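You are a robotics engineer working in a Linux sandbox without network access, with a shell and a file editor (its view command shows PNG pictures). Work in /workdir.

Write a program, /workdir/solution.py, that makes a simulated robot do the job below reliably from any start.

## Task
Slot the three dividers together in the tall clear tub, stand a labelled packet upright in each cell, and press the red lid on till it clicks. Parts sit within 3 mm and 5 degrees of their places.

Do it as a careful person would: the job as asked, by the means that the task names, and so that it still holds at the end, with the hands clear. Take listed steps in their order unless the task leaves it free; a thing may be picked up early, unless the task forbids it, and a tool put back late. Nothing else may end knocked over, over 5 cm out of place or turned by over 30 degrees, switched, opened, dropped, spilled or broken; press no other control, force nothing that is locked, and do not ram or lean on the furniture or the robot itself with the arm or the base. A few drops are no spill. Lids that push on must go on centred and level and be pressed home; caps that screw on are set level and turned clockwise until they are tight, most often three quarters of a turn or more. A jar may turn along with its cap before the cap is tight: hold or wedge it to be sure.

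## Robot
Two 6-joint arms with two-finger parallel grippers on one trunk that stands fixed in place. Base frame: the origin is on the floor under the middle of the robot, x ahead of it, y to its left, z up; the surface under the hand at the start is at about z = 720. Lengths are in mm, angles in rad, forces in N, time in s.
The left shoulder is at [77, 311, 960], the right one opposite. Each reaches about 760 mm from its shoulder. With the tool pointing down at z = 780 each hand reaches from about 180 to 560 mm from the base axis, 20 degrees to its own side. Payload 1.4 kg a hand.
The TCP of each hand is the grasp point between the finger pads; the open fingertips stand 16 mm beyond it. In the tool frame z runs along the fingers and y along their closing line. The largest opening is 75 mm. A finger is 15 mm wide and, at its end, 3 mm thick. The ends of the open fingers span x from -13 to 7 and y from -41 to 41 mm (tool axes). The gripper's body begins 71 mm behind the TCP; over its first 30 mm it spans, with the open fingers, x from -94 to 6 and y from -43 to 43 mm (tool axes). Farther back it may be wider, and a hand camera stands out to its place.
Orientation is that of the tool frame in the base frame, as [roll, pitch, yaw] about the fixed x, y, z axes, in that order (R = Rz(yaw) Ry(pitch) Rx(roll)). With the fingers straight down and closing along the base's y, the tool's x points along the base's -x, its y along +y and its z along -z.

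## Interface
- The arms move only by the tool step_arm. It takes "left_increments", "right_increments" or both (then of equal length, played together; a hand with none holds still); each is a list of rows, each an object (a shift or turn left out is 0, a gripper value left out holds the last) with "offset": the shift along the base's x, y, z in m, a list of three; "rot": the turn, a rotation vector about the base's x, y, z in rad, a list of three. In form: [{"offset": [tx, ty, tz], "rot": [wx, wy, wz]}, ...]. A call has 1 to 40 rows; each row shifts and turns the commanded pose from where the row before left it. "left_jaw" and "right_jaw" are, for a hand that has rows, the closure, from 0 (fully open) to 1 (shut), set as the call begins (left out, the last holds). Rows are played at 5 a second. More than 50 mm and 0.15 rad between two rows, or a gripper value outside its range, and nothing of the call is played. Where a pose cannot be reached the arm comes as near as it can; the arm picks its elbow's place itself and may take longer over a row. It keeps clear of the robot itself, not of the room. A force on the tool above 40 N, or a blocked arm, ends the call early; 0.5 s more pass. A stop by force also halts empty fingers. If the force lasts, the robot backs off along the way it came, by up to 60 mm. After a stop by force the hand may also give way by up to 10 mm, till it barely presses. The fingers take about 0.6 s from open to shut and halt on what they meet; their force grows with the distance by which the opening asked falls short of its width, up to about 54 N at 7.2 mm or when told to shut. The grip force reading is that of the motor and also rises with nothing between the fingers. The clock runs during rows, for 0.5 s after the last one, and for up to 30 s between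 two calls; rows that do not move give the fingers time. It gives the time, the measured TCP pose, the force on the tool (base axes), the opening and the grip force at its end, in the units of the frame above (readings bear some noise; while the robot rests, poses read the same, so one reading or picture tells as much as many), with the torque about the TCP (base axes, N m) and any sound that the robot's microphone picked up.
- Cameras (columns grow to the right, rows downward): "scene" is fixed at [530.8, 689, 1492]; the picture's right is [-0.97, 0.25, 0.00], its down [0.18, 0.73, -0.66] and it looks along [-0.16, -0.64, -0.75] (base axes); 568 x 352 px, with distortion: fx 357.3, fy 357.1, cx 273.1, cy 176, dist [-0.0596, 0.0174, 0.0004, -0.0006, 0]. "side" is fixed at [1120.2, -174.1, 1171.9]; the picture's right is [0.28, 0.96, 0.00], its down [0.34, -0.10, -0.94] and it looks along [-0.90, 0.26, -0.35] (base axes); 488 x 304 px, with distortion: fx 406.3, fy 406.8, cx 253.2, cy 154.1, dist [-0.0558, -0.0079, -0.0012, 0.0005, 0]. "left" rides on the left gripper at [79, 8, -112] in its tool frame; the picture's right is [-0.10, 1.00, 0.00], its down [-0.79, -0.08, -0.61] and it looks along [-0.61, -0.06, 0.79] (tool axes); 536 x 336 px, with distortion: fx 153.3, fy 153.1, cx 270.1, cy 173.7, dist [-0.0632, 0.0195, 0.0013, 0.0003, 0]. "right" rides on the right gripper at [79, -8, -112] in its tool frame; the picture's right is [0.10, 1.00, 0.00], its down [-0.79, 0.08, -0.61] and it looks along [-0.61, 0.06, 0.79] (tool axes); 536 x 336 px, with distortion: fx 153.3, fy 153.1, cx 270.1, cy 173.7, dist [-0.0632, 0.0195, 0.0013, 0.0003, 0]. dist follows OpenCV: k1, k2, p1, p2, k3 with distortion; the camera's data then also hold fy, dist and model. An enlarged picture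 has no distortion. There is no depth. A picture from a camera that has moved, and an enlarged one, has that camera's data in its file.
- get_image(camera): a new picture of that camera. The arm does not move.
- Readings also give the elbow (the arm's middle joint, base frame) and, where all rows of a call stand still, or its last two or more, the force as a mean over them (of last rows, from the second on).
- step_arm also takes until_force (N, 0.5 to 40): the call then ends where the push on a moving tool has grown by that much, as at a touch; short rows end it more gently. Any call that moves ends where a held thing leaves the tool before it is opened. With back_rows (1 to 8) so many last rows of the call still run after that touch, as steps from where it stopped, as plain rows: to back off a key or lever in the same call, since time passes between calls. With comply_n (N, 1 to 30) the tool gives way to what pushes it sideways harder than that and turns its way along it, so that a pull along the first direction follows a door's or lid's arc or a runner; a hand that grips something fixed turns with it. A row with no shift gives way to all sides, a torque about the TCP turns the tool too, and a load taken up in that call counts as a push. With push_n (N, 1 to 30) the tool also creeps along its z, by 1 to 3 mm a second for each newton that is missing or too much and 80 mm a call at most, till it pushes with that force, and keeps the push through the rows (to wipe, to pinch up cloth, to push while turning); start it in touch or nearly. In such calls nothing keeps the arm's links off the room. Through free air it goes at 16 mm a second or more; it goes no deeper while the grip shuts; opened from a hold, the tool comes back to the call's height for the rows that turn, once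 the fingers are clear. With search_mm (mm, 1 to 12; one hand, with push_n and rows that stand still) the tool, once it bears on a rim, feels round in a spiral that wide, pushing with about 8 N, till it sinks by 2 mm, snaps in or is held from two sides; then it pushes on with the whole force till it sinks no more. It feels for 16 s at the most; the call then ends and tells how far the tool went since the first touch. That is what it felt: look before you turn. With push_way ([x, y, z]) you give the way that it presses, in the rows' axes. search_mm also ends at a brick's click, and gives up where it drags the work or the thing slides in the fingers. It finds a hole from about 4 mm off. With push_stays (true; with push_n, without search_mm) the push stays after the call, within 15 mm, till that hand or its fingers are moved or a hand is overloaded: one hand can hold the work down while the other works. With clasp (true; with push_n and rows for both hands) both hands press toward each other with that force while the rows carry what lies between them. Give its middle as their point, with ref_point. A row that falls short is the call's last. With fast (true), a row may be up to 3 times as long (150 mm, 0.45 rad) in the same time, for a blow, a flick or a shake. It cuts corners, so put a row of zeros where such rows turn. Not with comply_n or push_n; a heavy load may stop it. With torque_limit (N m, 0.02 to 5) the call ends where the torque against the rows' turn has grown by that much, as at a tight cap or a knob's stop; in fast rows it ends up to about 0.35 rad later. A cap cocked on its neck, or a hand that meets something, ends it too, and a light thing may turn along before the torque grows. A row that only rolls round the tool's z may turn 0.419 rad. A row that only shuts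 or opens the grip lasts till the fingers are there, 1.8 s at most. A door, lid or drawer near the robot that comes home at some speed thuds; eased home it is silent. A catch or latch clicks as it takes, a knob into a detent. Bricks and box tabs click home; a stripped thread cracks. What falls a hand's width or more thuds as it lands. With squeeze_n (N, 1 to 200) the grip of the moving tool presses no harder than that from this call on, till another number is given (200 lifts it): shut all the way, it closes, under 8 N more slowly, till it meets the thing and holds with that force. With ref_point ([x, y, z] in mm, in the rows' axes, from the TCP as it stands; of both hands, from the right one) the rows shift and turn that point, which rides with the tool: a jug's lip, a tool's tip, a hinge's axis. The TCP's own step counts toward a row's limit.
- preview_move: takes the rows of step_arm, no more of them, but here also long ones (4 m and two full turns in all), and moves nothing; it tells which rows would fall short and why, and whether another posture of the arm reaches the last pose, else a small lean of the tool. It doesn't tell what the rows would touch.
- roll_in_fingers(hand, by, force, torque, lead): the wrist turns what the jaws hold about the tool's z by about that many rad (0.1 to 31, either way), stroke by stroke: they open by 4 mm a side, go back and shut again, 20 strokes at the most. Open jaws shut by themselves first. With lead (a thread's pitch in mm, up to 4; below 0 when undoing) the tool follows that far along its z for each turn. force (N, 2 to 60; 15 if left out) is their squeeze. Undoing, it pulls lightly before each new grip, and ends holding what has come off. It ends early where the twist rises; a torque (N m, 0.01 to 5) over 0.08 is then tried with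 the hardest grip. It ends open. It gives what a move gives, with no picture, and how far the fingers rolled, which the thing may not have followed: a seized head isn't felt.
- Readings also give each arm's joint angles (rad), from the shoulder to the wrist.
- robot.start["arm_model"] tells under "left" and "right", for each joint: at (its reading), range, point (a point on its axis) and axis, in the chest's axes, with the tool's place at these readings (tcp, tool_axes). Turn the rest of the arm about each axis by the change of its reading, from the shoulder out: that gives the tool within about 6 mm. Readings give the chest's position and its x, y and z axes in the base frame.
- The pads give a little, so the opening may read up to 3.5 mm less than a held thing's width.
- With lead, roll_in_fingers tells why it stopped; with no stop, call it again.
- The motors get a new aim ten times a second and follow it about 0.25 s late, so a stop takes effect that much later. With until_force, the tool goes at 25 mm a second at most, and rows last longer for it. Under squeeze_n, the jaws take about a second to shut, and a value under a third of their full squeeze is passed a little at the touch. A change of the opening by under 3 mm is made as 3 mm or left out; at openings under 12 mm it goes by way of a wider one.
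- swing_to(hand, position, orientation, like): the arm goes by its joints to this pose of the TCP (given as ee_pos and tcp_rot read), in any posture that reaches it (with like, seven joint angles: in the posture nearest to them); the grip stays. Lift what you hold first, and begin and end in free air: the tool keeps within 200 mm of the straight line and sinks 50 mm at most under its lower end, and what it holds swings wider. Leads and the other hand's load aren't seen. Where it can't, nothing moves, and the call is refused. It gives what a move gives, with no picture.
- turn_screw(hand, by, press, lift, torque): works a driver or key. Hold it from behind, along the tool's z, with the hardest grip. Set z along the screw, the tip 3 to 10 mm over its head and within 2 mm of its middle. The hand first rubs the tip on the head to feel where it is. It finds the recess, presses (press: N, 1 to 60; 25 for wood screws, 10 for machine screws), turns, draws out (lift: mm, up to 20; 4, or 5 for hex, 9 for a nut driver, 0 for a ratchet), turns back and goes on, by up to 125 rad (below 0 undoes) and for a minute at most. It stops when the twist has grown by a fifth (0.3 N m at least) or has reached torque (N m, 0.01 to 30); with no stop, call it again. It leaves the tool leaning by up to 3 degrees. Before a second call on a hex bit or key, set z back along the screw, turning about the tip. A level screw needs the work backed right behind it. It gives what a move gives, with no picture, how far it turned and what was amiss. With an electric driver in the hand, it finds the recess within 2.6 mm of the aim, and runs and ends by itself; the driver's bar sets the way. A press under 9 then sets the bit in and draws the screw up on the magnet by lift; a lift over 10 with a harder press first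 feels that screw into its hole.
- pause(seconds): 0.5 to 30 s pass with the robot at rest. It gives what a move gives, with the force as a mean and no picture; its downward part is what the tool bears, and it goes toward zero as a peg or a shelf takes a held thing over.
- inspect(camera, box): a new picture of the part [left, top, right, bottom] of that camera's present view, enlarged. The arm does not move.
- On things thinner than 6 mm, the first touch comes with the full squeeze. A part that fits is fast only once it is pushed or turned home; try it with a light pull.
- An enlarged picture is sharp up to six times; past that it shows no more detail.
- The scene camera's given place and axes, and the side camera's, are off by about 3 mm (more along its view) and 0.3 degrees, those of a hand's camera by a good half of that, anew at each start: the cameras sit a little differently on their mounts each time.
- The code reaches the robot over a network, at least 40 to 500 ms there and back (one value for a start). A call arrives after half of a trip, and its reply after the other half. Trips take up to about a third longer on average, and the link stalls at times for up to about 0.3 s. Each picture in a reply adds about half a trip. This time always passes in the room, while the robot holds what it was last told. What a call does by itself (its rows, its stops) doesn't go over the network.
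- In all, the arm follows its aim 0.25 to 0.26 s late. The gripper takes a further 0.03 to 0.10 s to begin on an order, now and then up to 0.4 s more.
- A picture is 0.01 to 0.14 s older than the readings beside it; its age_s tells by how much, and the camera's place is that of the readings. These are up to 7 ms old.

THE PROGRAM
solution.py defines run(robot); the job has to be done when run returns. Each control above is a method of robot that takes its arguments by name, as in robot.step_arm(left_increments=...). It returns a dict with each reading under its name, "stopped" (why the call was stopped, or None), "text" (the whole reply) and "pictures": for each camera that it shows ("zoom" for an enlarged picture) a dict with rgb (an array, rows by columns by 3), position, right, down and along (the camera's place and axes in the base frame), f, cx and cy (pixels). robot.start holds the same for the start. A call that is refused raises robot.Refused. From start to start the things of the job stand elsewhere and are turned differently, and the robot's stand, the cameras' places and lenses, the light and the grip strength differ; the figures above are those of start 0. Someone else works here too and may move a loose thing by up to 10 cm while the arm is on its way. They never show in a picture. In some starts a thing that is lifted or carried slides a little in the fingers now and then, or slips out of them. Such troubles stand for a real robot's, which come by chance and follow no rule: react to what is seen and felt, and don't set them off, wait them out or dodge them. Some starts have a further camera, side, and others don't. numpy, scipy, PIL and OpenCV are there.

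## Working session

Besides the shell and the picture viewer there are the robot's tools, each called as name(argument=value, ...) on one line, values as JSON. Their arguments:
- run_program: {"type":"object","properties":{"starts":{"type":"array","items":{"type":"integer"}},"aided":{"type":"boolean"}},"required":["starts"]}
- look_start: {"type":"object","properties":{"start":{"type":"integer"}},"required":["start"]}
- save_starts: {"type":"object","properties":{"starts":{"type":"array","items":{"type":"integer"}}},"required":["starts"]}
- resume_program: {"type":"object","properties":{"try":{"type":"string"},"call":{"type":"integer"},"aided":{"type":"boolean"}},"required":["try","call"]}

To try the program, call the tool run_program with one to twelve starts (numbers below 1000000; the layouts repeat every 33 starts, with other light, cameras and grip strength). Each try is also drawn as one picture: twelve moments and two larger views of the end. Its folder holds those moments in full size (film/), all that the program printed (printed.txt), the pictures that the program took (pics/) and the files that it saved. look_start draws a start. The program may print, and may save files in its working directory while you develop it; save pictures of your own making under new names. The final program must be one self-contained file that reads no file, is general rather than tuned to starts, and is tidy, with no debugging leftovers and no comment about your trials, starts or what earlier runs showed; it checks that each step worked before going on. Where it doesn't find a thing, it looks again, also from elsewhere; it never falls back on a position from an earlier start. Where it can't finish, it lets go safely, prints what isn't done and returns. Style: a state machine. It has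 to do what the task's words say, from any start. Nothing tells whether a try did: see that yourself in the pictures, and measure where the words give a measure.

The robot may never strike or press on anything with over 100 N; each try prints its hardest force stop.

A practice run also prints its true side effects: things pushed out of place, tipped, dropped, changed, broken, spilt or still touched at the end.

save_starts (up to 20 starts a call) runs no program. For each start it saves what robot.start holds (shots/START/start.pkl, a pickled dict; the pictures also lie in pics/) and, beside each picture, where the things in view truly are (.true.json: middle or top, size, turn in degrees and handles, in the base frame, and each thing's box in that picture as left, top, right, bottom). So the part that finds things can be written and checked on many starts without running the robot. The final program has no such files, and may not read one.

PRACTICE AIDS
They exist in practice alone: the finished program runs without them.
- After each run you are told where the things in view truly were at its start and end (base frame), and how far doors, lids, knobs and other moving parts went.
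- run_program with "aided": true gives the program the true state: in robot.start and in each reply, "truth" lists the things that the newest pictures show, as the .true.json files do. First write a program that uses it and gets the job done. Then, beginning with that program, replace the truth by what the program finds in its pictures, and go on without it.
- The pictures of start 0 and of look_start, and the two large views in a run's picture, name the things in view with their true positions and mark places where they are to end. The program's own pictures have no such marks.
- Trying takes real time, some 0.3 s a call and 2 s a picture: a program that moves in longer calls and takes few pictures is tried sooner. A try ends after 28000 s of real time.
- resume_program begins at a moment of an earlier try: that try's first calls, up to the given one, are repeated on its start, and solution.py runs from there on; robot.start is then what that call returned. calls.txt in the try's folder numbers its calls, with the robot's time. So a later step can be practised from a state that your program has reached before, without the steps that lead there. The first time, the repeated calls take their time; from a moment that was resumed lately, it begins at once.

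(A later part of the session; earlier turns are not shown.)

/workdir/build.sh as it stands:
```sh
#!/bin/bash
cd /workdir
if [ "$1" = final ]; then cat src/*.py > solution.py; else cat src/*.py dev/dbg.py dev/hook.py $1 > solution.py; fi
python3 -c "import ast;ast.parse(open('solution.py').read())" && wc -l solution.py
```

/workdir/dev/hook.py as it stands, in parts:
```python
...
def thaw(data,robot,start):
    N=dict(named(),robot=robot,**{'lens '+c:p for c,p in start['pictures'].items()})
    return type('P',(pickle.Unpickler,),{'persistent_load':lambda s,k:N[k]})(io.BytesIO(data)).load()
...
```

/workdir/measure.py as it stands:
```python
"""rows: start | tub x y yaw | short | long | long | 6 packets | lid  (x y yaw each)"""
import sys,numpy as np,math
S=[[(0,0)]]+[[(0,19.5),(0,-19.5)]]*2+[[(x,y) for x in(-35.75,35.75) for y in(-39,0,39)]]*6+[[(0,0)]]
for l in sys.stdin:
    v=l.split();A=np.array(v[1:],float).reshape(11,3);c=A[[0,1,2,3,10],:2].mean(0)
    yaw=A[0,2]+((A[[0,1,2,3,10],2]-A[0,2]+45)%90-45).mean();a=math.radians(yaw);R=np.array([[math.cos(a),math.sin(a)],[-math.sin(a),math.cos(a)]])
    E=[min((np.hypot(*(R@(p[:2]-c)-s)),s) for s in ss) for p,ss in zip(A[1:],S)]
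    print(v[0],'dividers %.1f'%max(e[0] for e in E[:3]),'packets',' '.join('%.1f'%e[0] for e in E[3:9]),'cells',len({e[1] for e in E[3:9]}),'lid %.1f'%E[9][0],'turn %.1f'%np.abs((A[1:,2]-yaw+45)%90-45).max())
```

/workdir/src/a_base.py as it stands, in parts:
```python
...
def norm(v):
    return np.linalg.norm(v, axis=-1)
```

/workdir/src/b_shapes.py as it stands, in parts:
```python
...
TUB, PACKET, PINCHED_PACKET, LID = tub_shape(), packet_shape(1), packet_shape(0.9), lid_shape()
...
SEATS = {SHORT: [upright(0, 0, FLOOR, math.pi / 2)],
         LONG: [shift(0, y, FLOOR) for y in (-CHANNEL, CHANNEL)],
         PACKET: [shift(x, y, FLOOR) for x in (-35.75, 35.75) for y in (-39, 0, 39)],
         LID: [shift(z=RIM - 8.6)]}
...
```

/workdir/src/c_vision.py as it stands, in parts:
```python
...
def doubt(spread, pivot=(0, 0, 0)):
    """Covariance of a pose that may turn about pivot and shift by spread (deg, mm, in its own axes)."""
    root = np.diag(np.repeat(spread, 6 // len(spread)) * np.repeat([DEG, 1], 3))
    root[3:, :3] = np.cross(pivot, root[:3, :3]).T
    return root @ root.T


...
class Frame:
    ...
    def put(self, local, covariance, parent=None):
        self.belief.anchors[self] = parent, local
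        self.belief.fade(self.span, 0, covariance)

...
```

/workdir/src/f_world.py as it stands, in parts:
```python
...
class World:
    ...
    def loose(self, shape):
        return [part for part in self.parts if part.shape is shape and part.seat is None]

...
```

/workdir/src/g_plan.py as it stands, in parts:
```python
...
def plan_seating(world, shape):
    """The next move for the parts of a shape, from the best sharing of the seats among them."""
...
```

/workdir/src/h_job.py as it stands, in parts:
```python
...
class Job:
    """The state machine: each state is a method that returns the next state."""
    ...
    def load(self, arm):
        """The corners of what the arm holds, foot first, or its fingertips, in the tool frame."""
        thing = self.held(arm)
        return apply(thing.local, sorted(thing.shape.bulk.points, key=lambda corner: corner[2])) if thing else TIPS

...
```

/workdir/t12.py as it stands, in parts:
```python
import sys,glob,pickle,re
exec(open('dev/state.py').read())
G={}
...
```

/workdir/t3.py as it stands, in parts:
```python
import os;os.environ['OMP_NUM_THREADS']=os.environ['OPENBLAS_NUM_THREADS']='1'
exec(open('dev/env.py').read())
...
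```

View /workdir/v.png

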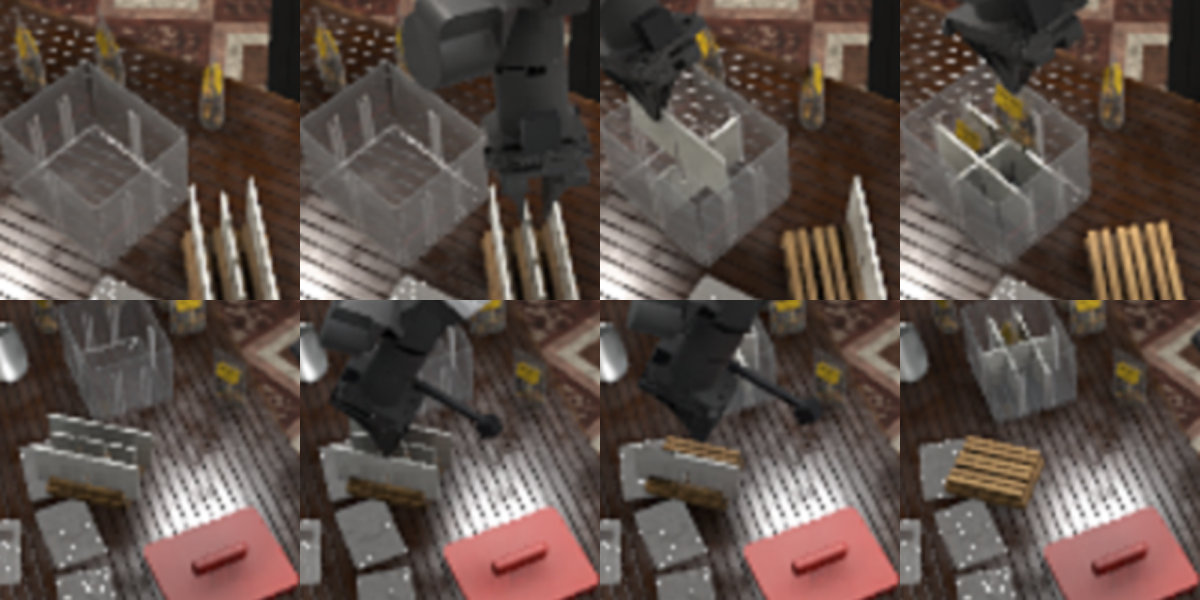

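run_program(starts=[223,224,225,226,227,228,229,230,231,232,233,234])

```text
start 223: the program ran to its end; ended at 900 s after 562 calls; force stops 0; side effects: none; picture: runs/030_start223/film.png
truly, at the start (base frame, mm): tall clear tub middle [478.0, 25.0, 770.0], turned -93.0 degrees; short divider middle [398.0, 157.0, 766.0], turned -1.0 degrees; long divider middle [399.0, 185.0, 766.0], turned -1.0 degrees; long divider middle [398.0, 129.0, 766.0], turned -1.0 degrees; yellow label packet middle [368.0, 48.0, 764.0], turned 44.0 degrees; yellow label packet middle [479.0, -135.0, 764.0], turned 57.0 degrees; yellow label packet middle [601.0, 22.0, 764.0], turned 57.0 degrees; yellow label packet middle [449.0, -211.0, 764.0], turned 20.0 degrees; yellow label packet middle [537.0, 163.0, 764.0], turned -115.0 degrees; yellow label packet middle [556.0, -160.0, 764.0], turned 119.0 degrees; red tub lid middle [477.0, 401.0, 736.0], turned -174.0 degrees; divider rest middle [398.0, 157.0, 734.0], turned -91.0 degrees; small zip bag middle [630.0, 242.0, 722.0]; small zip bag middle [632.0, 132.0, 722.0]; small zip bag middle [635.0, 352.0, 722.0]
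truly, at the end (base frame, mm): tall clear tub middle [476.0, 28.0, 770.0], turned -93.0 degrees; short divider middle [476.0, 28.0, 756.0], turned -3.0 degrees; long divider middle [456.0, 29.0, 756.0], turned -93.0 degrees; long divider middle [496.0, 28.0, 756.0], turned -93.0 degrees; yellow label packet middle [478.0, 64.0, 768.0], turned -92.0 degrees; yellow label packet middle [436.0, -6.0, 768.0], turned 86.0 degrees; yellow label packet middle [513.0, -10.0, 768.0], turned 87.0 degrees; yellow label packet middle [439.0, 65.0, 768.0], turned 88.0 degrees; yellow label packet middle [516.0, 63.0, 768.0], turned 87.0 degrees; yellow label packet middle [476.0, -7.0, 768.0], turned -93.0 degrees; red tub lid middle [476.0, 28.0, 827.0], turned 87.0 degrees; divider rest middle [399.0, 156.0, 734.0], turned -92.0 degrees
truly, parts that move: kitchen scale tare button slides from 0 (shut) to 2 (open) mm: -0 at the start, -0 to -0 on the way, -0 at the end
Done: three dividers and six packets are in the tub, and the lid has clicked home.

start 224: the program ran to its end; ended at 1081 s after 668 calls; force stops 0; side effects: none; picture: runs/030_start224/film.png
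truly, at the start (base frame, mm): tall clear tub middle [506.0, -65.0, 770.0], turned -99.0 degrees; short divider middle [466.0, 111.0, 766.0], turned 2.0 degrees; long divider middle [465.0, 139.0, 766.0], turned 2.0 degrees; long divider middle [467.0, 83.0, 766.0], turned 2.0 degrees; yellow label packet middle [538.0, -201.0, 764.0], turned -143.0 degrees; yellow label packet middle [354.0, -210.0, 764.0], turned -96.0 degrees; yellow label packet middle [428.0, -213.0, 764.0], turned -49.0 degrees; yellow label packet middle [474.0, -322.0, 764.0], turned 71.0 degrees; yellow label packet middle [378.0, -32.0, 764.0], turned -2.0 degrees; yellow label packet middle [576.0, -308.0, 764.0], turned -80.0 degrees; red tub lid middle [529.0, 309.0, 736.0], turned 164.0 degrees
truly, at the end (base frame, mm): tall clear tub middle [491.0, -18.0, 770.0], turned -165.0 degrees; short divider middle [491.0, -18.0, 756.0], turned -75.0 degrees; long divider middle [486.0, 1.0, 756.0], turned 15.0 degrees; long divider middle [496.0, -36.0, 756.0], turned 15.0 degrees; yellow label packet middle [534.0, -45.0, 768.0], turned -165.0 degrees; yellow label packet middle [447.0, 12.0, 768.0], turned -166.0 degrees; yellow label packet middle [465.0, -64.0, 768.0], turned 14.0 degrees; yellow label packet middle [454.0, -27.0, 768.0], turned 15.0 degrees; yellow label packet middle [514.0, 30.0, 768.0], turned 15.0 degrees; yellow label packet middle [525.0, -8.0, 768.0], turned 15.0 degrees; red tub lid middle [491.0, -18.0, 827.0], turned -165.0 degrees; divider rest middle [466.0, 110.0, 734.0], turned -87.0 degrees
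truly, parts that move: kitchen scale tare button slides from 0 (shut) to 2 (open) mm: -0 at the start, -0 to -0 on the way, -0 at the end
Done: three dividers and six packets are in the tub, and the lid has clicked home.

start 225: the program ran to its end; ended at 988 s after 644 calls; force stops 0; side effects: none; picture: runs/030_start225/film.png
truly, at the start (base frame, mm): tall clear tub middle [543.0, -210.0, 770.0], turned -83.0 degrees; short divider middle [456.0, -29.0, 766.0], turned 25.0 degrees; long divider middle [445.0, -4.0, 766.0], turned 25.0 degrees; long divider middle [468.0, -55.0, 766.0], turned 25.0 degrees; yellow label packet middle [451.0, -376.0, 764.0], turned 12.0 degrees; yellow label packet middle [405.0, -256.0, 764.0], turned 105.0 degrees; yellow label packet middle [624.0, -54.0, 765.0], turned 175.0 degrees; yellow label packet middle [541.0, -430.0, 764.0], turned -34.0 degrees; yellow label packet middle [423.0, -162.0, 764.0], turned 128.0 degrees; yellow label packet middle [619.0, -424.0, 764.0], turned -1.0 degrees; red tub lid middle [523.0, 145.0, 736.0], turned -91.0 degrees
truly, at the end (base frame, mm): tall clear tub middle [518.0, -269.0, 770.0], turned 164.0 degrees; short divider middle [518.0, -269.0, 756.0], turned 75.0 degrees; long divider middle [524.0, -251.0, 756.0], turned -16.0 degrees; long divider middle [514.0, -288.0, 756.0], turned -16.0 degrees; yellow label packet middle [473.0, -297.0, 768.0], turned -16.0 degrees; yellow label packet middle [543.0, -316.0, 768.0], turned -15.0 degrees; yellow label packet middle [484.0, -260.0, 768.0], turned 165.0 degrees; yellow label packet middle [565.0, -240.0, 768.0], turned -15.0 degrees; yellow label packet middle [494.0, -221.0, 768.0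], turned 164.0 degrees; yellow label packet middle [553.0, -279.0, 768.0], turned -15.0 degrees; red tub lid middle [518.0, -269.0, 827.0], turned -16.0 degrees
truly, parts that move: kitchen scale tare button slides from 0 (shut) to 2 (open) mm: -0 at the start, -0 to -0 on the way, -0 at the end
Done: three dividers and six packets are in the tub, and the lid has clicked home.

start 226: the program ran to its end; ended at 811 s after 606 calls; force stops 0; side effects: none; picture: runs/030_start226/film.png
truly, at the start (base frame, mm): tall clear tub middle [457.0, -108.0, 770.0], turned -107.0 degrees; short divider middle [459.0, 107.0, 766.0], turned -22.0 degrees; long divider middle [469.0, 133.0, 766.0], turned -22.0 degrees; long divider middle [448.0, 81.0, 766.0], turned -22.0 degrees; yellow label packet middle [323.0, 17.0, 764.0], turned 52.0 degrees; yellow label packet middle [320.0, -117.0, 764.0], turned 10.0 degrees; yellow label packet middle [330.0, -197.0, 764.0], turned -157.0 degrees; yellow label packet middle [481.0, -246.0, 764.0], turned -69.0 degrees; yellow label packet middle [469.0, -328.0, 764.0], turned -18.0 degrees; yellow label packet middle [312.0, -319.0, 764.0], turned -149.0 degrees; red tub lid middle [481.0, 275.0, 738.0], turned 152.0 degrees; small zip bag middle [585.0, 251.0, 722.0]; divider rest middle [459.0, 107.0, 734.0], turned -112.0 degrees; clear tub middle [651.0, 539.0, 747.0], turned -90.0 degrees
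truly, at the end (base frame, mm): tall clear tub middle [405.0, -29.0, 770.0], turned -105.0 degrees; short divider middle [405.0, -29.0, 756.0], turned -15.0 degrees; long divider middle [424.0, -34.0, 756.0], turned -105.0 degrees; long divider middle [386.0, -23.0, 756.0], turned -105.0 degrees; yellow label packet middle [377.0, 15.0, 768.0], turned 75.0 degrees; yellow label packet middle [453.0, -5.0, 768.0], turned 76.0 degrees; yellow label packet middle [359.0, -54.0, 768.0], turned -104.0 degrees; yellow label packet middle [413.0, 5.0, 768.0], turned 75.0 degrees; yellow label packet middle [433.0, -75.0, 768.0], turned 75.0 degrees; yellow label packet middle [396.0, -64.0, 768.0], turned -104.0 degrees; red tub lid middle [405.0, -29.0, 827.0], turned 75.0 degrees; divider rest middle [459.0, 107.0, 734.0], turned -112.0 degrees; small zip bag middle [585.0, 251.0, 722.0]; flour scoop middle [600.0, -230.0, 736.0], turned -86.0 degrees
truly, parts that move: kitchen scale tare button slides from 0 (shut) to 2 (open) mm: -0 at the start, -0 to -0 on the way, -0 at the end
Done: three dividers and six packets are in the tub, and the lid has clicked home.

start 227: the program ran to its end; ended at 714 s after 542 calls; force stops 0; side effects: none; picture: runs/030_start227/film.png
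truly, at the start (base frame, mm): tall clear tub middle [440.0, -185.0, 770.0], turned -90.0 degrees; short divider middle [424.0, -45.0, 766.0], turned -7.0 degrees; long divider middle [428.0, -17.0, 766.0], turned -7.0 degrees; long divider middle [421.0, -73.0, 766.0], turned -7.0 degrees; yellow label packet middle [313.0, -262.0, 764.0], turned 41.0 degrees; yellow label packet middle [336.0, -412.0, 764.0], turned 110.0 degrees; yellow label packet middle [480.0, -398.0, 764.0], turned -88.0 degrees; yellow label packet middle [310.0, -322.0, 764.0], turned 2.0 degrees; yellow label packet middle [400.0, -298.0, 764.0], turned -168.0 degrees; yellow label packet middle [418.0, -378.0, 764.0], turned 138.0 degrees; red tub lid middle [462.0, 185.0, 736.0], turned -127.0 degrees; divider rest middle [424.0, -45.0, 734.0], turned -97.0 degrees; clear tub middle [651.0, 439.0, 747.0], turned -90.0 degrees; small zip bag middle [585.0, 152.0, 722.0]; flour scoop middle [600.0, -330.0, 736.0], turned -86.0 degrees
truly, at the end (base frame, mm): tall clear tub middle [437.0, -185.0, 770.0], turned -90.0 degrees; short divider middle [437.0, -185.0, 756.0], turned 0.0 degrees; long divider middle [417.0, -185.0, 756.0], turned 90.0 degrees; long divider middle [456.0, -186.0, 756.0], turned 90.0 degrees; yellow label packet middle [438.0, -150.0, 768.0], turned 90.0 degrees; yellow label packet middle [437.0, -222.0, 768.0], turned -91.0 degrees; yellow label packet middle [475.0, -148.0, 768.0], turned 90.0 degrees; yellow label packet middle [398.0, -149.0, 768.0], turned 90.0 degrees; yellow label packet middle [399.0, -221.0, 768.0], turned -89.0 degrees; yellow label packet middle [476.0, -221.0, 768.0], turned -90.0 degrees; red tub lid middle [437.0, -185.0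, 827.0], turned -90.0 degrees; flour scoop middle [600.0, -330.0, 736.0], turned -86.0 degrees; divider rest middle [424.0, -46.0, 734.0], turned -97.0 degrees
truly, parts that move: kitchen scale tare button slides from 0 (shut) to 2 (open) mm: -0 at the start, -0 to -0 on the way, -0 at the end
Done: three dividers and six packets are in the tub, and the lid has clicked home.

start 228: the program ran to its end; ended at 907 s after 668 calls; force stops 0; side effects: none; picture: runs/030_start228/film.png
truly, at the start (base frame, mm): tall clear tub middle [576.0, -39.0, 770.0], turned -81.0 degrees; short divider middle [526.0, 100.0, 766.0], turned 2.0 degrees; long divider middle [525.0, 128.0, 766.0], turned 2.0 degrees; long divider middle [527.0, 72.0, 766.0], turned 2.0 degrees; yellow label packet middle [461.0, -61.0, 764.0], turned 55.0 degrees; yellow label packet middle [431.0, -218.0, 764.0], turned -108.0 degrees; yellow label packet middle [399.0, -33.0, 764.0], turned 74.0 degrees; yellow label packet middle [513.0, -247.0, 764.0], turned 19.0 degrees; yellow label packet middle [569.0, -174.0, 764.0], turned 136.0 degrees; yellow label packet middle [600.0, -287.0, 764.0], turned -106.0 degrees; red tub lid middle [480.0, 311.0, 736.0], turned 128.0 degrees; divider rest middle [526.0, 100.0, 734.0], turned -88.0 degrees
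truly, at the end (base frame, mm): tall clear tub middle [502.0, -42.0, 770.0], turned -15.0 degrees; short divider middle [502.0, -42.0, 756.0], turned 75.0 degrees; long divider middle [497.0, -61.0, 756.0], turned -15.0 degrees; long divider middle [507.0, -24.0, 756.0], turned -15.0 degrees; yellow label packet middle [456.0, -72.0, 768.0], turned -14.0 degrees; yellow label packet middle [526.0, -90.0, 768.0], turned 165.0 degrees; yellow label packet middle [478.0, 3.0, 768.0], turned 165.0 degrees; yellow label packet middle [466.0, -34.0, 768.0], turned -14.0 degrees; yellow label packet middle [536.0, -52.0, 768.0], turned 165.0 degrees; yellow label packet middle [545.0, -15.0, 768.0], turned 166.0 degrees; red tub lid middle [502.0, -42.0, 827.0], turned 165.0 degrees
truly, parts that move: kitchen scale tare button slides from 0 (shut) to 2 (open) mm: -0 at the start, -0 to -0 on the way, -0 at the end
Done: three dividers and six packets are in the tub, and the lid has clicked home.

start 229: the program ran to its end; ended at 832 s after 610 calls; force stops 0; side effects: none; picture: runs/030_start229/film.png
truly, at the start (base frame, mm): tall clear tub middle [486.0, -95.0, 770.0], turned -92.0 degrees; short divider middle [554.0, 78.0, 766.0], turned -3.0 degrees; long divider middle [556.0, 106.0, 766.0], turned -3.0 degrees; long divider middle [553.0, 50.0, 766.0], turned -3.0 degrees; yellow label packet middle [465.0, -228.0, 764.0], turned 168.0 degrees; yellow label packet middle [469.0, -322.0, 764.0], turned -65.0 degrees; yellow label packet middle [356.0, -180.0, 764.0], turned -7.0 degrees; yellow label packet middle [415.0, -317.0, 764.0], turned 91.0 degrees; yellow label packet middle [606.0, -92.0, 764.0], turned -71.0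 degrees; yellow label packet middle [347.0, -338.0, 764.0], turned 96.0 degrees; red tub lid middle [475.0, 267.0, 736.0], turned 9.0 degrees; divider rest middle [554.0, 78.0, 734.0], turned -93.0 degrees; small zip bag middle [630.0, 142.0, 722.0]; small zip bag middle [632.0, 32.0, 722.0]; small zip bag middle [635.0, 252.0, 722.0]; flour scoop middle [650.0, -230.0, 736.0], turned -86.0 degrees
truly, at the end (base frame, mm): tall clear tub middle [416.0, -58.0, 770.0], turned 180.0 degrees; short divider middle [416.0, -58.0, 756.0], turned -90.0 degrees; long divider middle [416.0, -38.0, 756.0], turned 0.0 degrees; long divider middle [416.0, -78.0, 756.0], turned 0.0 degrees; yellow label packet middle [379.0, -97.0, 768.0], turned -180.0 degrees; yellow label packet middle [380.0, -58.0, 768.0], turned 0.0 degrees; yellow label packet middle [381.0, -19.0, 768.0], turned 0.0 degrees; yellow label packet middle [451.0, -19.0, 768.0], turned 0.0 degrees; yellow label packet middle [452.0, -59.0, 768.0], turned 0.0 degrees; yellow label packet middle [451.0, -98.0, 768.0], turned -180.0 degrees; red tub lid middle [416.0, -58.0, 827.0], turned 0.0 degrees
truly, parts that move: kitchen scale tare button slides from 0 (shut) to 2 (open) mm: -0 at the start, -0 to -0 on the way, -0 at the end
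Done: three dividers and six packets are in the tub, and the lid has clicked home.

start 230: the program ran to its end; ended at 937 s after 555 calls; force stops 0; side effects: none; picture: runs/030_start230/film.png
truly, at the start (base frame, mm): tall clear tub middle [434.0, -169.0, 770.0], turned -80.0 degrees; short divider middle [422.0, 1.0, 766.0], turned -4.0 degrees; long divider middle [424.0, 29.0, 766.0], turned -4.0 degrees; long divider middle [420.0, -27.0, 766.0], turned -4.0 degrees; yellow label packet middle [307.0, -16.0, 764.0], turned 69.0 degrees; yellow label packet middle [383.0, -308.0, 764.0], turned -113.0 degrees; yellow label packet middle [480.0, -388.0, 764.0], turned 160.0 degrees; yellow label packet middle [311.0, -334.0, 764.0], turned -98.0 degrees; yellow label packet middle [505.0, -307.0, 764.0], turned -140.0 degrees; yellow label packet middle [313.0, -181.0, 764.0], turned -61.0 degrees; red tub lid middle [397.0, 150.0, 736.0], turned 171.0 degrees; divider rest middle [422.0, 1.0, 734.0], turned -94.0 degrees; flour scoop middle [600.0, -280.0, 736.0], turned -86.0 degrees; small zip bag middle [582.0, -18.0, 722.0]; kitchen scale tare button middle [674.0, -165.0, 739.0], slid to -0.0 (shut 0.0, open 2.0); clear tub middle [651.0, 489.0, 747.0], turned -90.0 degrees
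truly, at the end (base frame, mm): tall clear tub middle [433.0, -169.0, 770.0], turned -80.0 degrees; short divider middle [433.0, -169.0, 756.0], turned 11.0 degrees; long divider middle [414.0, -173.0, 756.0], turned -80.0 degrees; long divider middle [452.0, -166.0, 756.0], turned -80.0 degrees; yellow label packet middle [403.0, -210.0, 768.0], turned 99.0 degrees; yellow label packet middle [388.0, -141.0, 768.0], turned -80.0 degrees; yellow label packet middle [480.0, -196.0, 768.0], turned -79.0 degrees; yellow label packet middle [466.0, -128.0, 768.0], turned -79.0 degrees; yellow label packet middle [427.0, -135.0, 768.0], turned -79.0 degrees; yellow label packet middle [440.0, -204.0, 768.0], turned -79.0 degrees; red tub lid middle [433.0, -169.0, 827.0], turned 100.0 degrees; flour scoop middle [600.0, -280.0, 736.0], turned -86.0 degrees
truly, parts that move: kitchen scale tare button slides from 0 (shut) to 2 (open) mm: -0 at the start, -0 to -0 on the way, -0 at the end
Done: three dividers and six packets are in the tub, and the lid has clicked home.

start 231: the program ran to its end; ended at 947 s after 553 calls; force stops 0; side effects: none; picture: runs/030_start231/film.png
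truly, at the start (base frame, mm): tall clear tub middle [498.0, -57.0, 770.0], turned 174.0 degrees; short divider middle [498.0, 120.0, 766.0], turned -26.0 degrees; long divider middle [510.0, 146.0, 766.0], turned -26.0 degrees; long divider middle [486.0, 95.0, 766.0], turned -26.0 degrees; yellow label packet middle [374.0, -248.0, 764.0], turned -122.0 degrees; yellow label packet middle [362.0, -66.0, 764.0], turned -155.0 degrees; yellow label packet middle [373.0, 8.0, 764.0], turned -152.0 degrees; yellow label packet middle [417.0, -167.0, 764.0], turned -150.0 degrees; yellow label packet middle [551.0, -185.0, 764.0], turned -96.0 degrees; yellow label packet middle [469.0, -241.0, 764.0], turned 16.0 degrees; red tub lid middle [496.0, 341.0, 736.0], turned -157.0 degrees; divider rest middle [498.0, 120.0, 734.0], turned -116.0 degrees; flour scoop middle [650.0, -180.0, 736.0], turned -86.0 degrees; small zip bag middle [632.0, 82.0, 722.0]; small zip bag middle [630.0, 192.0, 722.0]; small zip bag middle [635.0, 302.0, 722.0]
truly, at the end (base frame, mm): tall clear tub middle [492.0, -54.0, 770.0], turned 174.0 degrees; short divider middle [492.0, -54.0, 756.0], turned -96.0 degrees; long divider middle [495.0, -34.0, 756.0], turned -6.0 degrees; long divider middle [490.0, -73.0, 756.0], turned -6.0 degrees; yellow label packet middle [456.0, -48.0, 768.0], turned 174.0 degrees; yellow label packet middle [522.0, -96.0, 768.0], turned 174.0 degrees; yellow label packet middle [451.0, -89.0, 768.0], turned 173.0 degrees; yellow label packet middle [527.0, -58.0, 768.0], turned 174.0 degrees; yellow label packet middle [530.0, -18.0, 768.0], turned 174.0 degrees; yellow label packet middle [461.0, -11.0, 768.0], turned -6.0 degrees; red tub lid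 middle [492.0, -54.0, 827.0], turned 174.0 degrees; divider rest middle [498.0, 120.0, 734.0], turned -115.0 degrees
truly, parts that move: kitchen scale tare button slides from 0 (shut) to 2 (open) mm: -0 at the start, -0 to -0 on the way, -0 at the end
Done: three dividers and six packets are in the tub, and the lid has clicked home.

start 232: the program ran to its end; ended at 1008 s after 701 calls; force stops 0; side effects: none; picture: runs/030_start232/film.png
truly, at the start (base frame, mm): tall clear tub middle [318.0, -206.0, 770.0], turned -67.0 degrees; short divider middle [371.0, -33.0, 766.0], turned -7.0 degrees; long divider middle [374.0, -5.0, 766.0], turned -7.0 degrees; long divider middle [368.0, -61.0, 766.0], turned -7.0 degrees; yellow label packet middle [363.0, -406.0, 764.0], turned -73.0 degrees; yellow label packet middle [519.0, -166.0, 764.0], turned -91.0 degrees; yellow label packet middle [424.0, -361.0, 764.0], turned -109.0 degrees; yellow label packet middle [261.0, -371.0, 764.0], turned 74.0 degrees; yellow label packet middle [438.0, -264.0, 764.0], turned -83.0 degrees; yellow label packet middle [469.0, -447.0, 764.0], turned 136.0 degrees; red tub lid middle [402.0, 136.0, 736.0], turned -122.0 degrees; divider rest middle [371.0, -33.0, 734.0], turned -97.0 degrees; small zip bag middle [532.0, -68.0, 722.0]; small zip bag middle [530.0, 42.0, 722.0]; small zip bag middle [535.0, 152.0, 722.0]; flour scoop middle [550.0, -330.0, 736.0], turned -86.0 degrees
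truly, at the end (base frame, mm): tall clear tub middle [315.0, -207.0, 770.0], turned -67.0 degrees; short divider middle [315.0, -206.0, 756.0], turned 23.0 degrees; long divider middle [333.0, -199.0, 756.0], turned -67.0 degrees; long divider middle [297.0, -215.0, 756.0], turned -67.0 degrees; yellow label packet middle [328.0, -241.0, 768.0], turned -68.0 degrees; yellow label packet middle [299.0, -384.0, 764.0], turned 90.0 degrees; yellow label packet middle [424.0, -361.0, 764.0], turned -109.0 degrees; yellow label packet middle [247.0, -361.0, 764.0], turned -90.0 degrees; yellow label packet middle [302.0, -173.0, 768.0], turned -67.0 degrees; yellow label packet middle [469.0, -447.0, 764.0], turned 136.0 degrees; red tub lid middle [402.0, 136.0, 736.0], turned -122.0 degrees; flour scoop middle [550.0, -330.0, 736.0], turned -86.0 degrees; clear tub middle [601.0, 439.0, 747.0], turned -90.0 degrees; small zip bag middle [535.0, 152.0, 722.0]; divider rest middle [371.0, -33.0, 734.0], turned -97.0 degrees
truly, parts that move: kitchen scale tare button slides from 0 (shut) to 2 (open) mm: -0 at the start, -0 to -0 on the way, -0 at the end
Not finished: could not pick up the packet. Still open: packet not in place (5), lid not in place (1), lid not clicked home.

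start 233: the program ran to its end; ended at 888 s after 551 calls; force stops 0; side effects: none; picture: runs/030_start233/film.png
truly, at the start (base frame, mm): tall clear tub middle [432.0, -92.0, 770.0], turned -88.0 degrees; short divider middle [414.0, 60.0, 766.0], turned -14.0 degrees; long divider middle [420.0, 87.0, 766.0], turned -14.0 degrees; long divider middle [407.0, 32.0, 766.0], turned -14.0 degrees; yellow label packet middle [305.0, -34.0, 764.0], turned 117.0 degrees; yellow label packet middle [434.0, -366.0, 764.0], turned 8.0 degrees; yellow label packet middle [319.0, -218.0, 764.0], turned -42.0 degrees; yellow label packet middle [515.0, -333.0, 764.0], turned 41.0 degrees; yellow label packet middle [593.0, -60.0, 764.0], turned -168.0 degrees; yellow label packet middle [410.0, -274.0, 764.0], turned 86.0 degrees; red tub lid middle [421.0, 322.0, 736.0], turned 169.0 degrees; divider rest middle [414.0, 60.0, 734.0], turned -104.0 degrees; small zip bag middle [580.0, 142.0, 722.0]; small zip bag middle [582.0, 32.0, 722.0]; small zip bag middle [585.0, 252.0, 722.0]
truly, at the end (base frame, mm): tall clear tub middle [432.0, -91.0, 770.0], turned -88.0 degrees; short divider middle [432.0, -91.0, 756.0], turned 3.0 degrees; long divider middle [413.0, -92.0, 756.0], turned -88.0 degrees; long divider middle [451.0, -89.0, 756.0], turned 92.0 degrees; yellow label packet middle [395.0, -127.0, 768.0], turned 92.0 degrees; yellow label packet middle [473.0, -124.0, 768.0], turned 92.0 degrees; yellow label packet middle [392.0, -57.0, 768.0], turned 93.0 degrees; yellow label packet middle [470.0, -53.0, 768.0], turned 93.0 degrees; yellow label packet middle [432.0, -56.0, 768.0], turned -87.0 degrees; yellow label packet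 middle [433.0, -126.0, 768.0], turned 92.0 degrees; red tub lid middle [432.0, -91.0, 827.0], turned 92.0 degrees; divider rest middle [413.0, 59.0, 734.0], turned -104.0 degrees; small zip bag middle [585.0, 252.0, 722.0]; flour scoop middle [600.0, -230.0, 736.0], turned -86.0 degrees
truly, parts that move: kitchen scale tare button slides from 0 (shut) to 2 (open) mm: -0 at the start, -0 to -0 on the way, -0 at the end
Done: three dividers and six packets are in the tub, and the lid has clicked home.

start 234: the program ran to its end; ended at 773 s after 573 calls; force stops 0; side effects: none; picture: runs/030_start234/film.png
truly, at the start (base frame, mm): tall clear tub middle [426.0, -84.0, 770.0], turned -75.0 degrees; short divider middle [400.0, 58.0, 766.0], turned 0.0 degrees; long divider middle [400.0, 86.0, 766.0], turned 0.0 degrees; long divider middle [401.0, 30.0, 766.0], turned 0.0 degrees; yellow label packet middle [338.0, -213.0, 764.0], turned 151.0 degrees; yellow label packet middle [324.0, -282.0, 764.0], turned 38.0 degrees; yellow label packet middle [399.0, -279.0, 764.0], turned -88.0 degrees; yellow label packet middle [510.0, -226.0, 764.0], turned 55.0 degrees; yellow label packet middle [408.0, -359.0, 764.0], turned -170.0 degrees; yellow label packet middle [296.0, -110.0, 764.0], turned 37.0 degrees; red tub lid middle [403.0, 269.0, 736.0], turned 33.0 degrees; flour scoop middle [600.0, -230.0, 736.0], turned -86.0 degrees; divider rest middle [400.0, 58.0, 734.0], turned -90.0 degrees; kitchen scale tare button middle [674.0, -115.0, 739.0], slid to -0.0 (shut 0.0, open 2.0); small zip bag middle [582.0, 32.0, 722.0]; small zip bag middle [585.0, 252.0, 722.0]
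truly, at the end (base frame, mm): tall clear tub middle [424.0, -83.0, 770.0], turned -75.0 degrees; short divider middle [424.0, -83.0, 756.0], turned 16.0 degrees; long divider middle [406.0, -88.0, 756.0], turned -75.0 degrees; long divider middle [443.0, -78.0, 756.0], turned 105.0 degrees; yellow label packet middle [435.0, -116.0, 768.0], turned -75.0 degrees; yellow label packet middle [397.0, -127.0, 768.0], turned 105.0 degrees; yellow label packet middle [377.0, -60.0, 768.0], turned -75.0 degrees; yellow label packet middle [453.0, -40.0, 768.0], turned 106.0 degrees; yellow label packet middle [471.0, -107.0, 768.0], turned -75.0 degrees; yellow label packet middle [416.0, -50.0, 768.0], turned 105.0 degrees; red tub lid middle [424.0, -83.0, 827.0], turned -75.0 degrees; divider rest middle [400.0, 58.0, 734.0], turned -90.0 degrees; small zip bag middle [585.0, 252.0, 722.0]; flour scoop middle [600.0, -230.0, 736.0], turned -86.0 degrees
truly, parts that move: kitchen scale tare button slides from 0 (shut) to 2 (open) mm: -0 at the start, -0 to -0 on the way, -0 at the end
Done: three dividers and six packets are in the tub, and the lid has clicked home.
```

```bash
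cd /workdir && python3 measure.py <<'E'
223 476 28 -93 476 28 -3 456 29 -93 496 28 -93 478 64 -92 436 -6 86 513 -10 87 439 65 88 516 63 87 476 -7 -93 476 28 87
224 491 -18 -165 491 -18 -75 486 1 15 496 -36 15 534 -45 -165 447 12 -166 465 -64 14 454 -27 15 514 30 15 525 -8 15 491 -18 -165
225 518 -269 164 518 -269 75 524 -251 -16 514 -288 -16 473 -297 -16 543 -316 -15 484 -260 165 565 -240 -15 494 -221 164 553 -279 -15 518 -269 -16
226 405 -29 -105 405 -29 -15 424 -34 -105 386 -23 -105 377 15 75 453 -5 76 359 -54 -104 413 5 75 433 -75 75 396 -64 -104 405 -29 75
227 437 -185 -90 437 -185 0 417 -185 90 456 -186 90 438 -150 90 437 -222 -91 475 -148 90 398 -149 90 399 -221 -89 476 -221 -90 437 -185 -90
228 502 -42 -15 502 -42 75 497 -61 -15 507 -24 -15 456 -72 -14 526 -90 165 478 3 165 466 -34 -14 536 -52 165 545 -15 166 502 -42 165
229 416 -58 180 416 -58 -90 416 -38 0 416 -78 0 379 -97 -180 380 -58 0 381 -19 0 451 -19 0 452 -59 0 451 -98 -180 416 -58 0
230 433 -169 -80 433 -169 11 414 -173 -80 452 -166 -80 403 -210 99 388 -141 -80 480 -196 -79 466 -128 -79 427 -135 -79 440 -204 -79 433 -169 100
231 492 -54 174 492 -54 -96 495 -34 -6 490 -73 -6 456 -48 174 522 -96 174 451 -89 173 527 -58 174 530 -18 174 461 -11 -6 492 -54 174
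233 432 -91 -88 432 -91 3 413 -92 -88 451 -89 92 395 -127 92 473 -124 92 392 -57 93 470 -53 93 432 -56 -87 433 -126 92 432 -91 92
234 424 -83 -75 424 -83 16 406 -88 -75 443 -78 105 435 -116 -75 397 -127 105 377 -60 -75 453 -40 106 471 -107 -75 416 -50 105 424 -83 -75
E
./build.sh; ls runs/030_start232/pics | wc -l; ls runs/030_start232/pics | head -4
```

```text
223 dividers 1.0 packets 0.2 1.0 0.5 0.9 1.4 1.9 cells 6 lid 0.2 turn 1.0
224 dividers 0.6 packets 2.0 1.5 1.7 2.5 1.7 0.8 cells 6 lid 0.2 turn 1.0
225 dividers 0.9 packets 0.4 0.9 0.5 2.1 1.1 0.2 cells 6 lid 0.4 turn 0.8
226 dividers 0.8 packets 0.9 1.3 1.2 1.5 1.6 0.7 cells 6 lid 0.2 turn 1.0
227 dividers 0.9 packets 1.3 1.1 1.7 0.5 1.2 0.2 cells 6 lid 0.3 turn 1.0
228 dividers 0.6 packets 1.9 1.0 1.8 1.8 0.8 2.0 cells 6 lid 0.2 turn 1.0
229 dividers 0.5 packets 1.2 0.2 0.7 0.8 1.0 1.2 cells 6 lid 0.0 turn 0.0
230 dividers 0.4 packets 2.4 0.3 2.7 1.3 1.0 0.8 cells 6 lid 0.2 turn 1.2
231 dividers 0.9 packets 2.2 1.7 1.6 0.9 2.0 0.4 cells 6 lid 0.3 turn 1.0
233 dividers 1.2 packets 1.2 1.2 0.5 0.7 1.7 0.6 cells 6 lid 0.2 turn 0.8
234 dividers 0.6 packets 2.1 1.3 1.3 1.8 0.3 1.9 cells 6 lid 0.2 turn 0.8
1740 solution.py
950
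000_left.json
000_left.png
000_right.json
000_right.png
```

View /workdir/runs/030_start232/film.png

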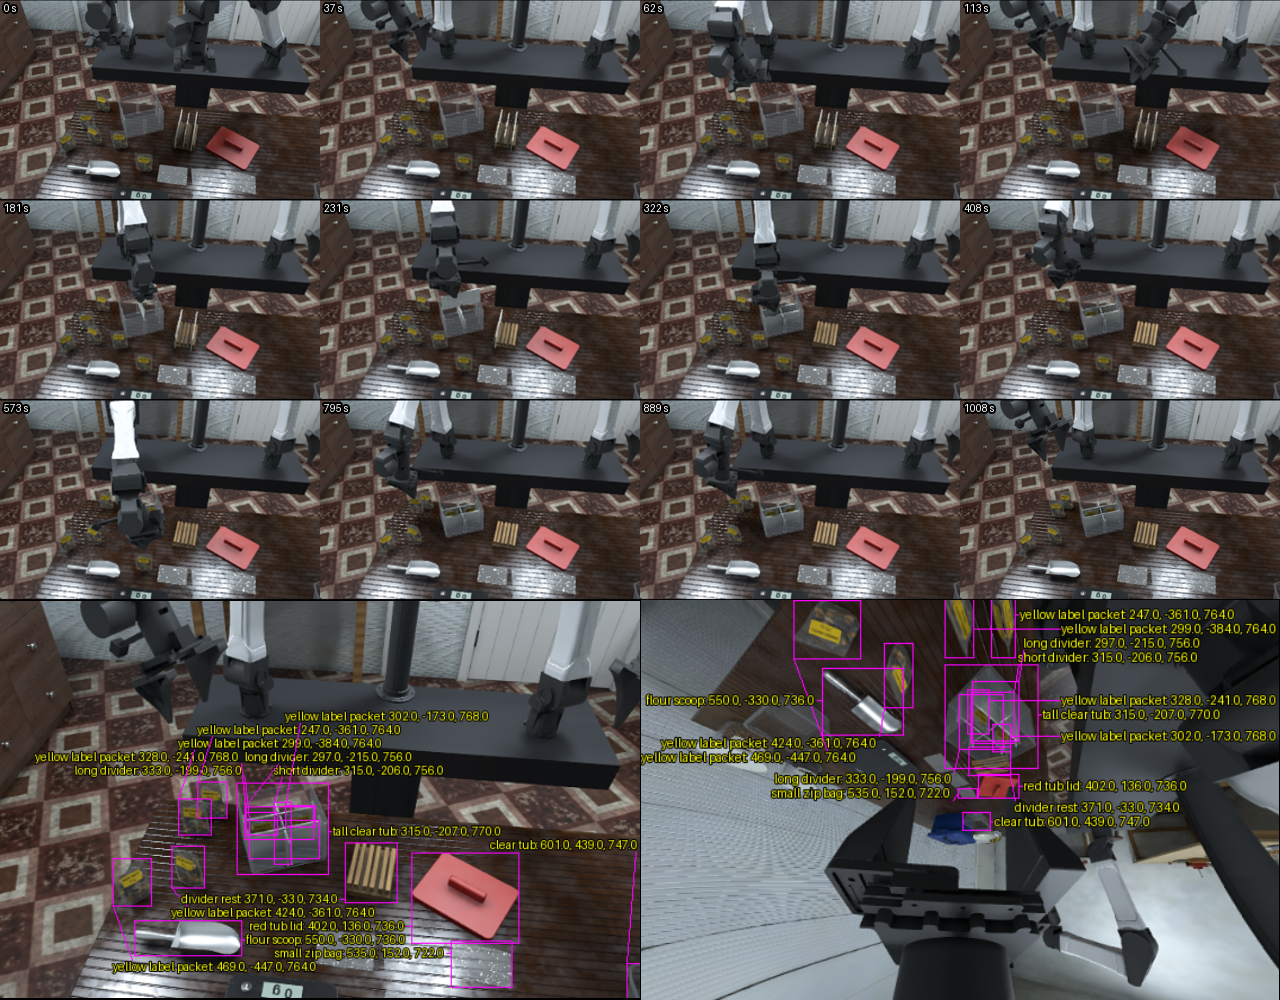

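run_program(starts=[232], aided=true)

```text
start 232: the program ran to its end; ended at 814 s after 529 calls; force stops 0; side effects: none; picture: runs/031_start232/film.png
truly, at the start (base frame, mm): tall clear tub middle [318.0, -206.0, 770.0], turned -67.0 degrees; short divider middle [371.0, -33.0, 766.0], turned -7.0 degrees; long divider middle [374.0, -5.0, 766.0], turned -7.0 degrees; long divider middle [368.0, -61.0, 766.0], turned -7.0 degrees; yellow label packet middle [363.0, -406.0, 764.0], turned -73.0 degrees; yellow label packet middle [519.0, -166.0, 764.0], turned -91.0 degrees; yellow label packet middle [424.0, -361.0, 764.0], turned -109.0 degrees; yellow label packet middle [261.0, -371.0, 764.0], turned 74.0 degrees; yellow label packet middle [438.0, -264.0, 764.0], turned -83.0 degrees; yellow label packet middle [469.0, -447.0, 764.0], turned 136.0 degrees; red tub lid middle [402.0, 136.0, 736.0], turned -122.0 degrees; divider rest middle [371.0, -33.0, 734.0], turned -97.0 degrees; small zip bag middle [532.0, -68.0, 722.0]; small zip bag middle [530.0, 42.0, 722.0]; small zip bag middle [535.0, 152.0, 722.0]; flour scoop middle [550.0, -330.0, 736.0], turned -86.0 degrees
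truly, at the end (base frame, mm): tall clear tub middle [316.0, -207.0, 770.0], turned -67.0 degrees; short divider middle [316.0, -207.0, 756.0], turned 23.0 degrees; long divider middle [333.0, -200.0, 756.0], turned 113.0 degrees; long divider middle [297.0, -215.0, 756.0], turned 113.0 degrees; yellow label packet middle [330.0, -238.0, 768.0], turned -67.0 degrees; yellow label packet middle [302.0, -174.0, 768.0], turned -67.0 degrees; yellow label packet middle [337.0, -158.0, 768.0], turned 114.0 degrees; yellow label packet middle [295.0, -255.0, 768.0], turned 114.0 degrees; yellow label packet middle [265.0, -188.0, 768.0], turned 114.0 degrees; yellow label packet middle [366.0, -225.0, 768.0], turned -66.0 degrees; red tub lid middle [316.0, -207.0, 827.0], turned 113.0 degrees; flour scoop middle [550.0, -330.0, 736.0], turned -86.0 degrees; clear tub middle [601.0, 439.0, 747.0], turned -90.0 degrees; small zip bag middle [535.0, 152.0, 722.0]; divider rest middle [371.0, -33.0, 734.0], turned -97.0 degrees
truly, parts that move: kitchen scale tare button slides from 0 (shut) to 2 (open) mm: -0 at the start, -0 to -0 on the way, -0 at the end
PRESS c512 859s
   TEXT 520 heard: snap
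Done: three dividers and six packets are in the tub, and the lid has clicked home.
END c529 888s
```

```bash
cd /workdir && cat dev/state.py && cat > t13.py <<'E'
"""planner after a packet in the tub was judged not seated"""
import os;os.environ['OMP_NUM_THREADS']=os.environ['OPENBLAS_NUM_THREADS']='1'
exec(open('dev/state.py').read())
start,S=pickle.load(open('runs/031_start232/states.pkl','rb'))
for k in (4,5):
    j=Job.__new__(Job);j.__dict__=thaw([s for s in S if s[1]=='choose'][k][3],None,start);w=j.world;j.plan.thing.seat=None;o=''
    for n in range(8):
        p=plan_seating(w,PACKET) if w.loose(PACKET) else None
        if not p: break
        o+=' P%d%s->%s%s'%(w.packets.index(p.thing),'(in tub)'*bool(p.thing.parent),'cell' if p.parent else 'table',p.target[:2,3].round().astype(int).tolist())
        p.thing.put(p.target,doubt((0,0)),p.parent)
        if p.parent: p.thing.seat=int(np.argmin([norm((s-p.target)[:3,3]) for s in SEATS[PACKET]]))
    _print(o)
E
python3 t13.py
```

```text
exec(open('/workdir/dev/replay.py').read().split("if __name__")[0])
def job_at(folder,call):
    start,states=pickle.load(open('/workdir/runs/%s/states.pkl'%folder,'rb'));_,name,n,data=[s for s in states if s[0]==call][0]
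    j=Job.__new__(Job);j.__dict__=thaw(data,None,start);return j
 P1(in tub)->cell[-36, 0] P2->cell[36, 0] P0->cell[-36, -39] P3->cell[-36, 39] P4->cell[36, -39] P5->cell[36, 39]
 P4->table[321, -409] P4->table[321, -409] P4->table[321, -409] P4->table[321, -409] P4->table[321, -409] P4->table[321, -409] P4->table[321, -409] P4->table[321, -409]
```

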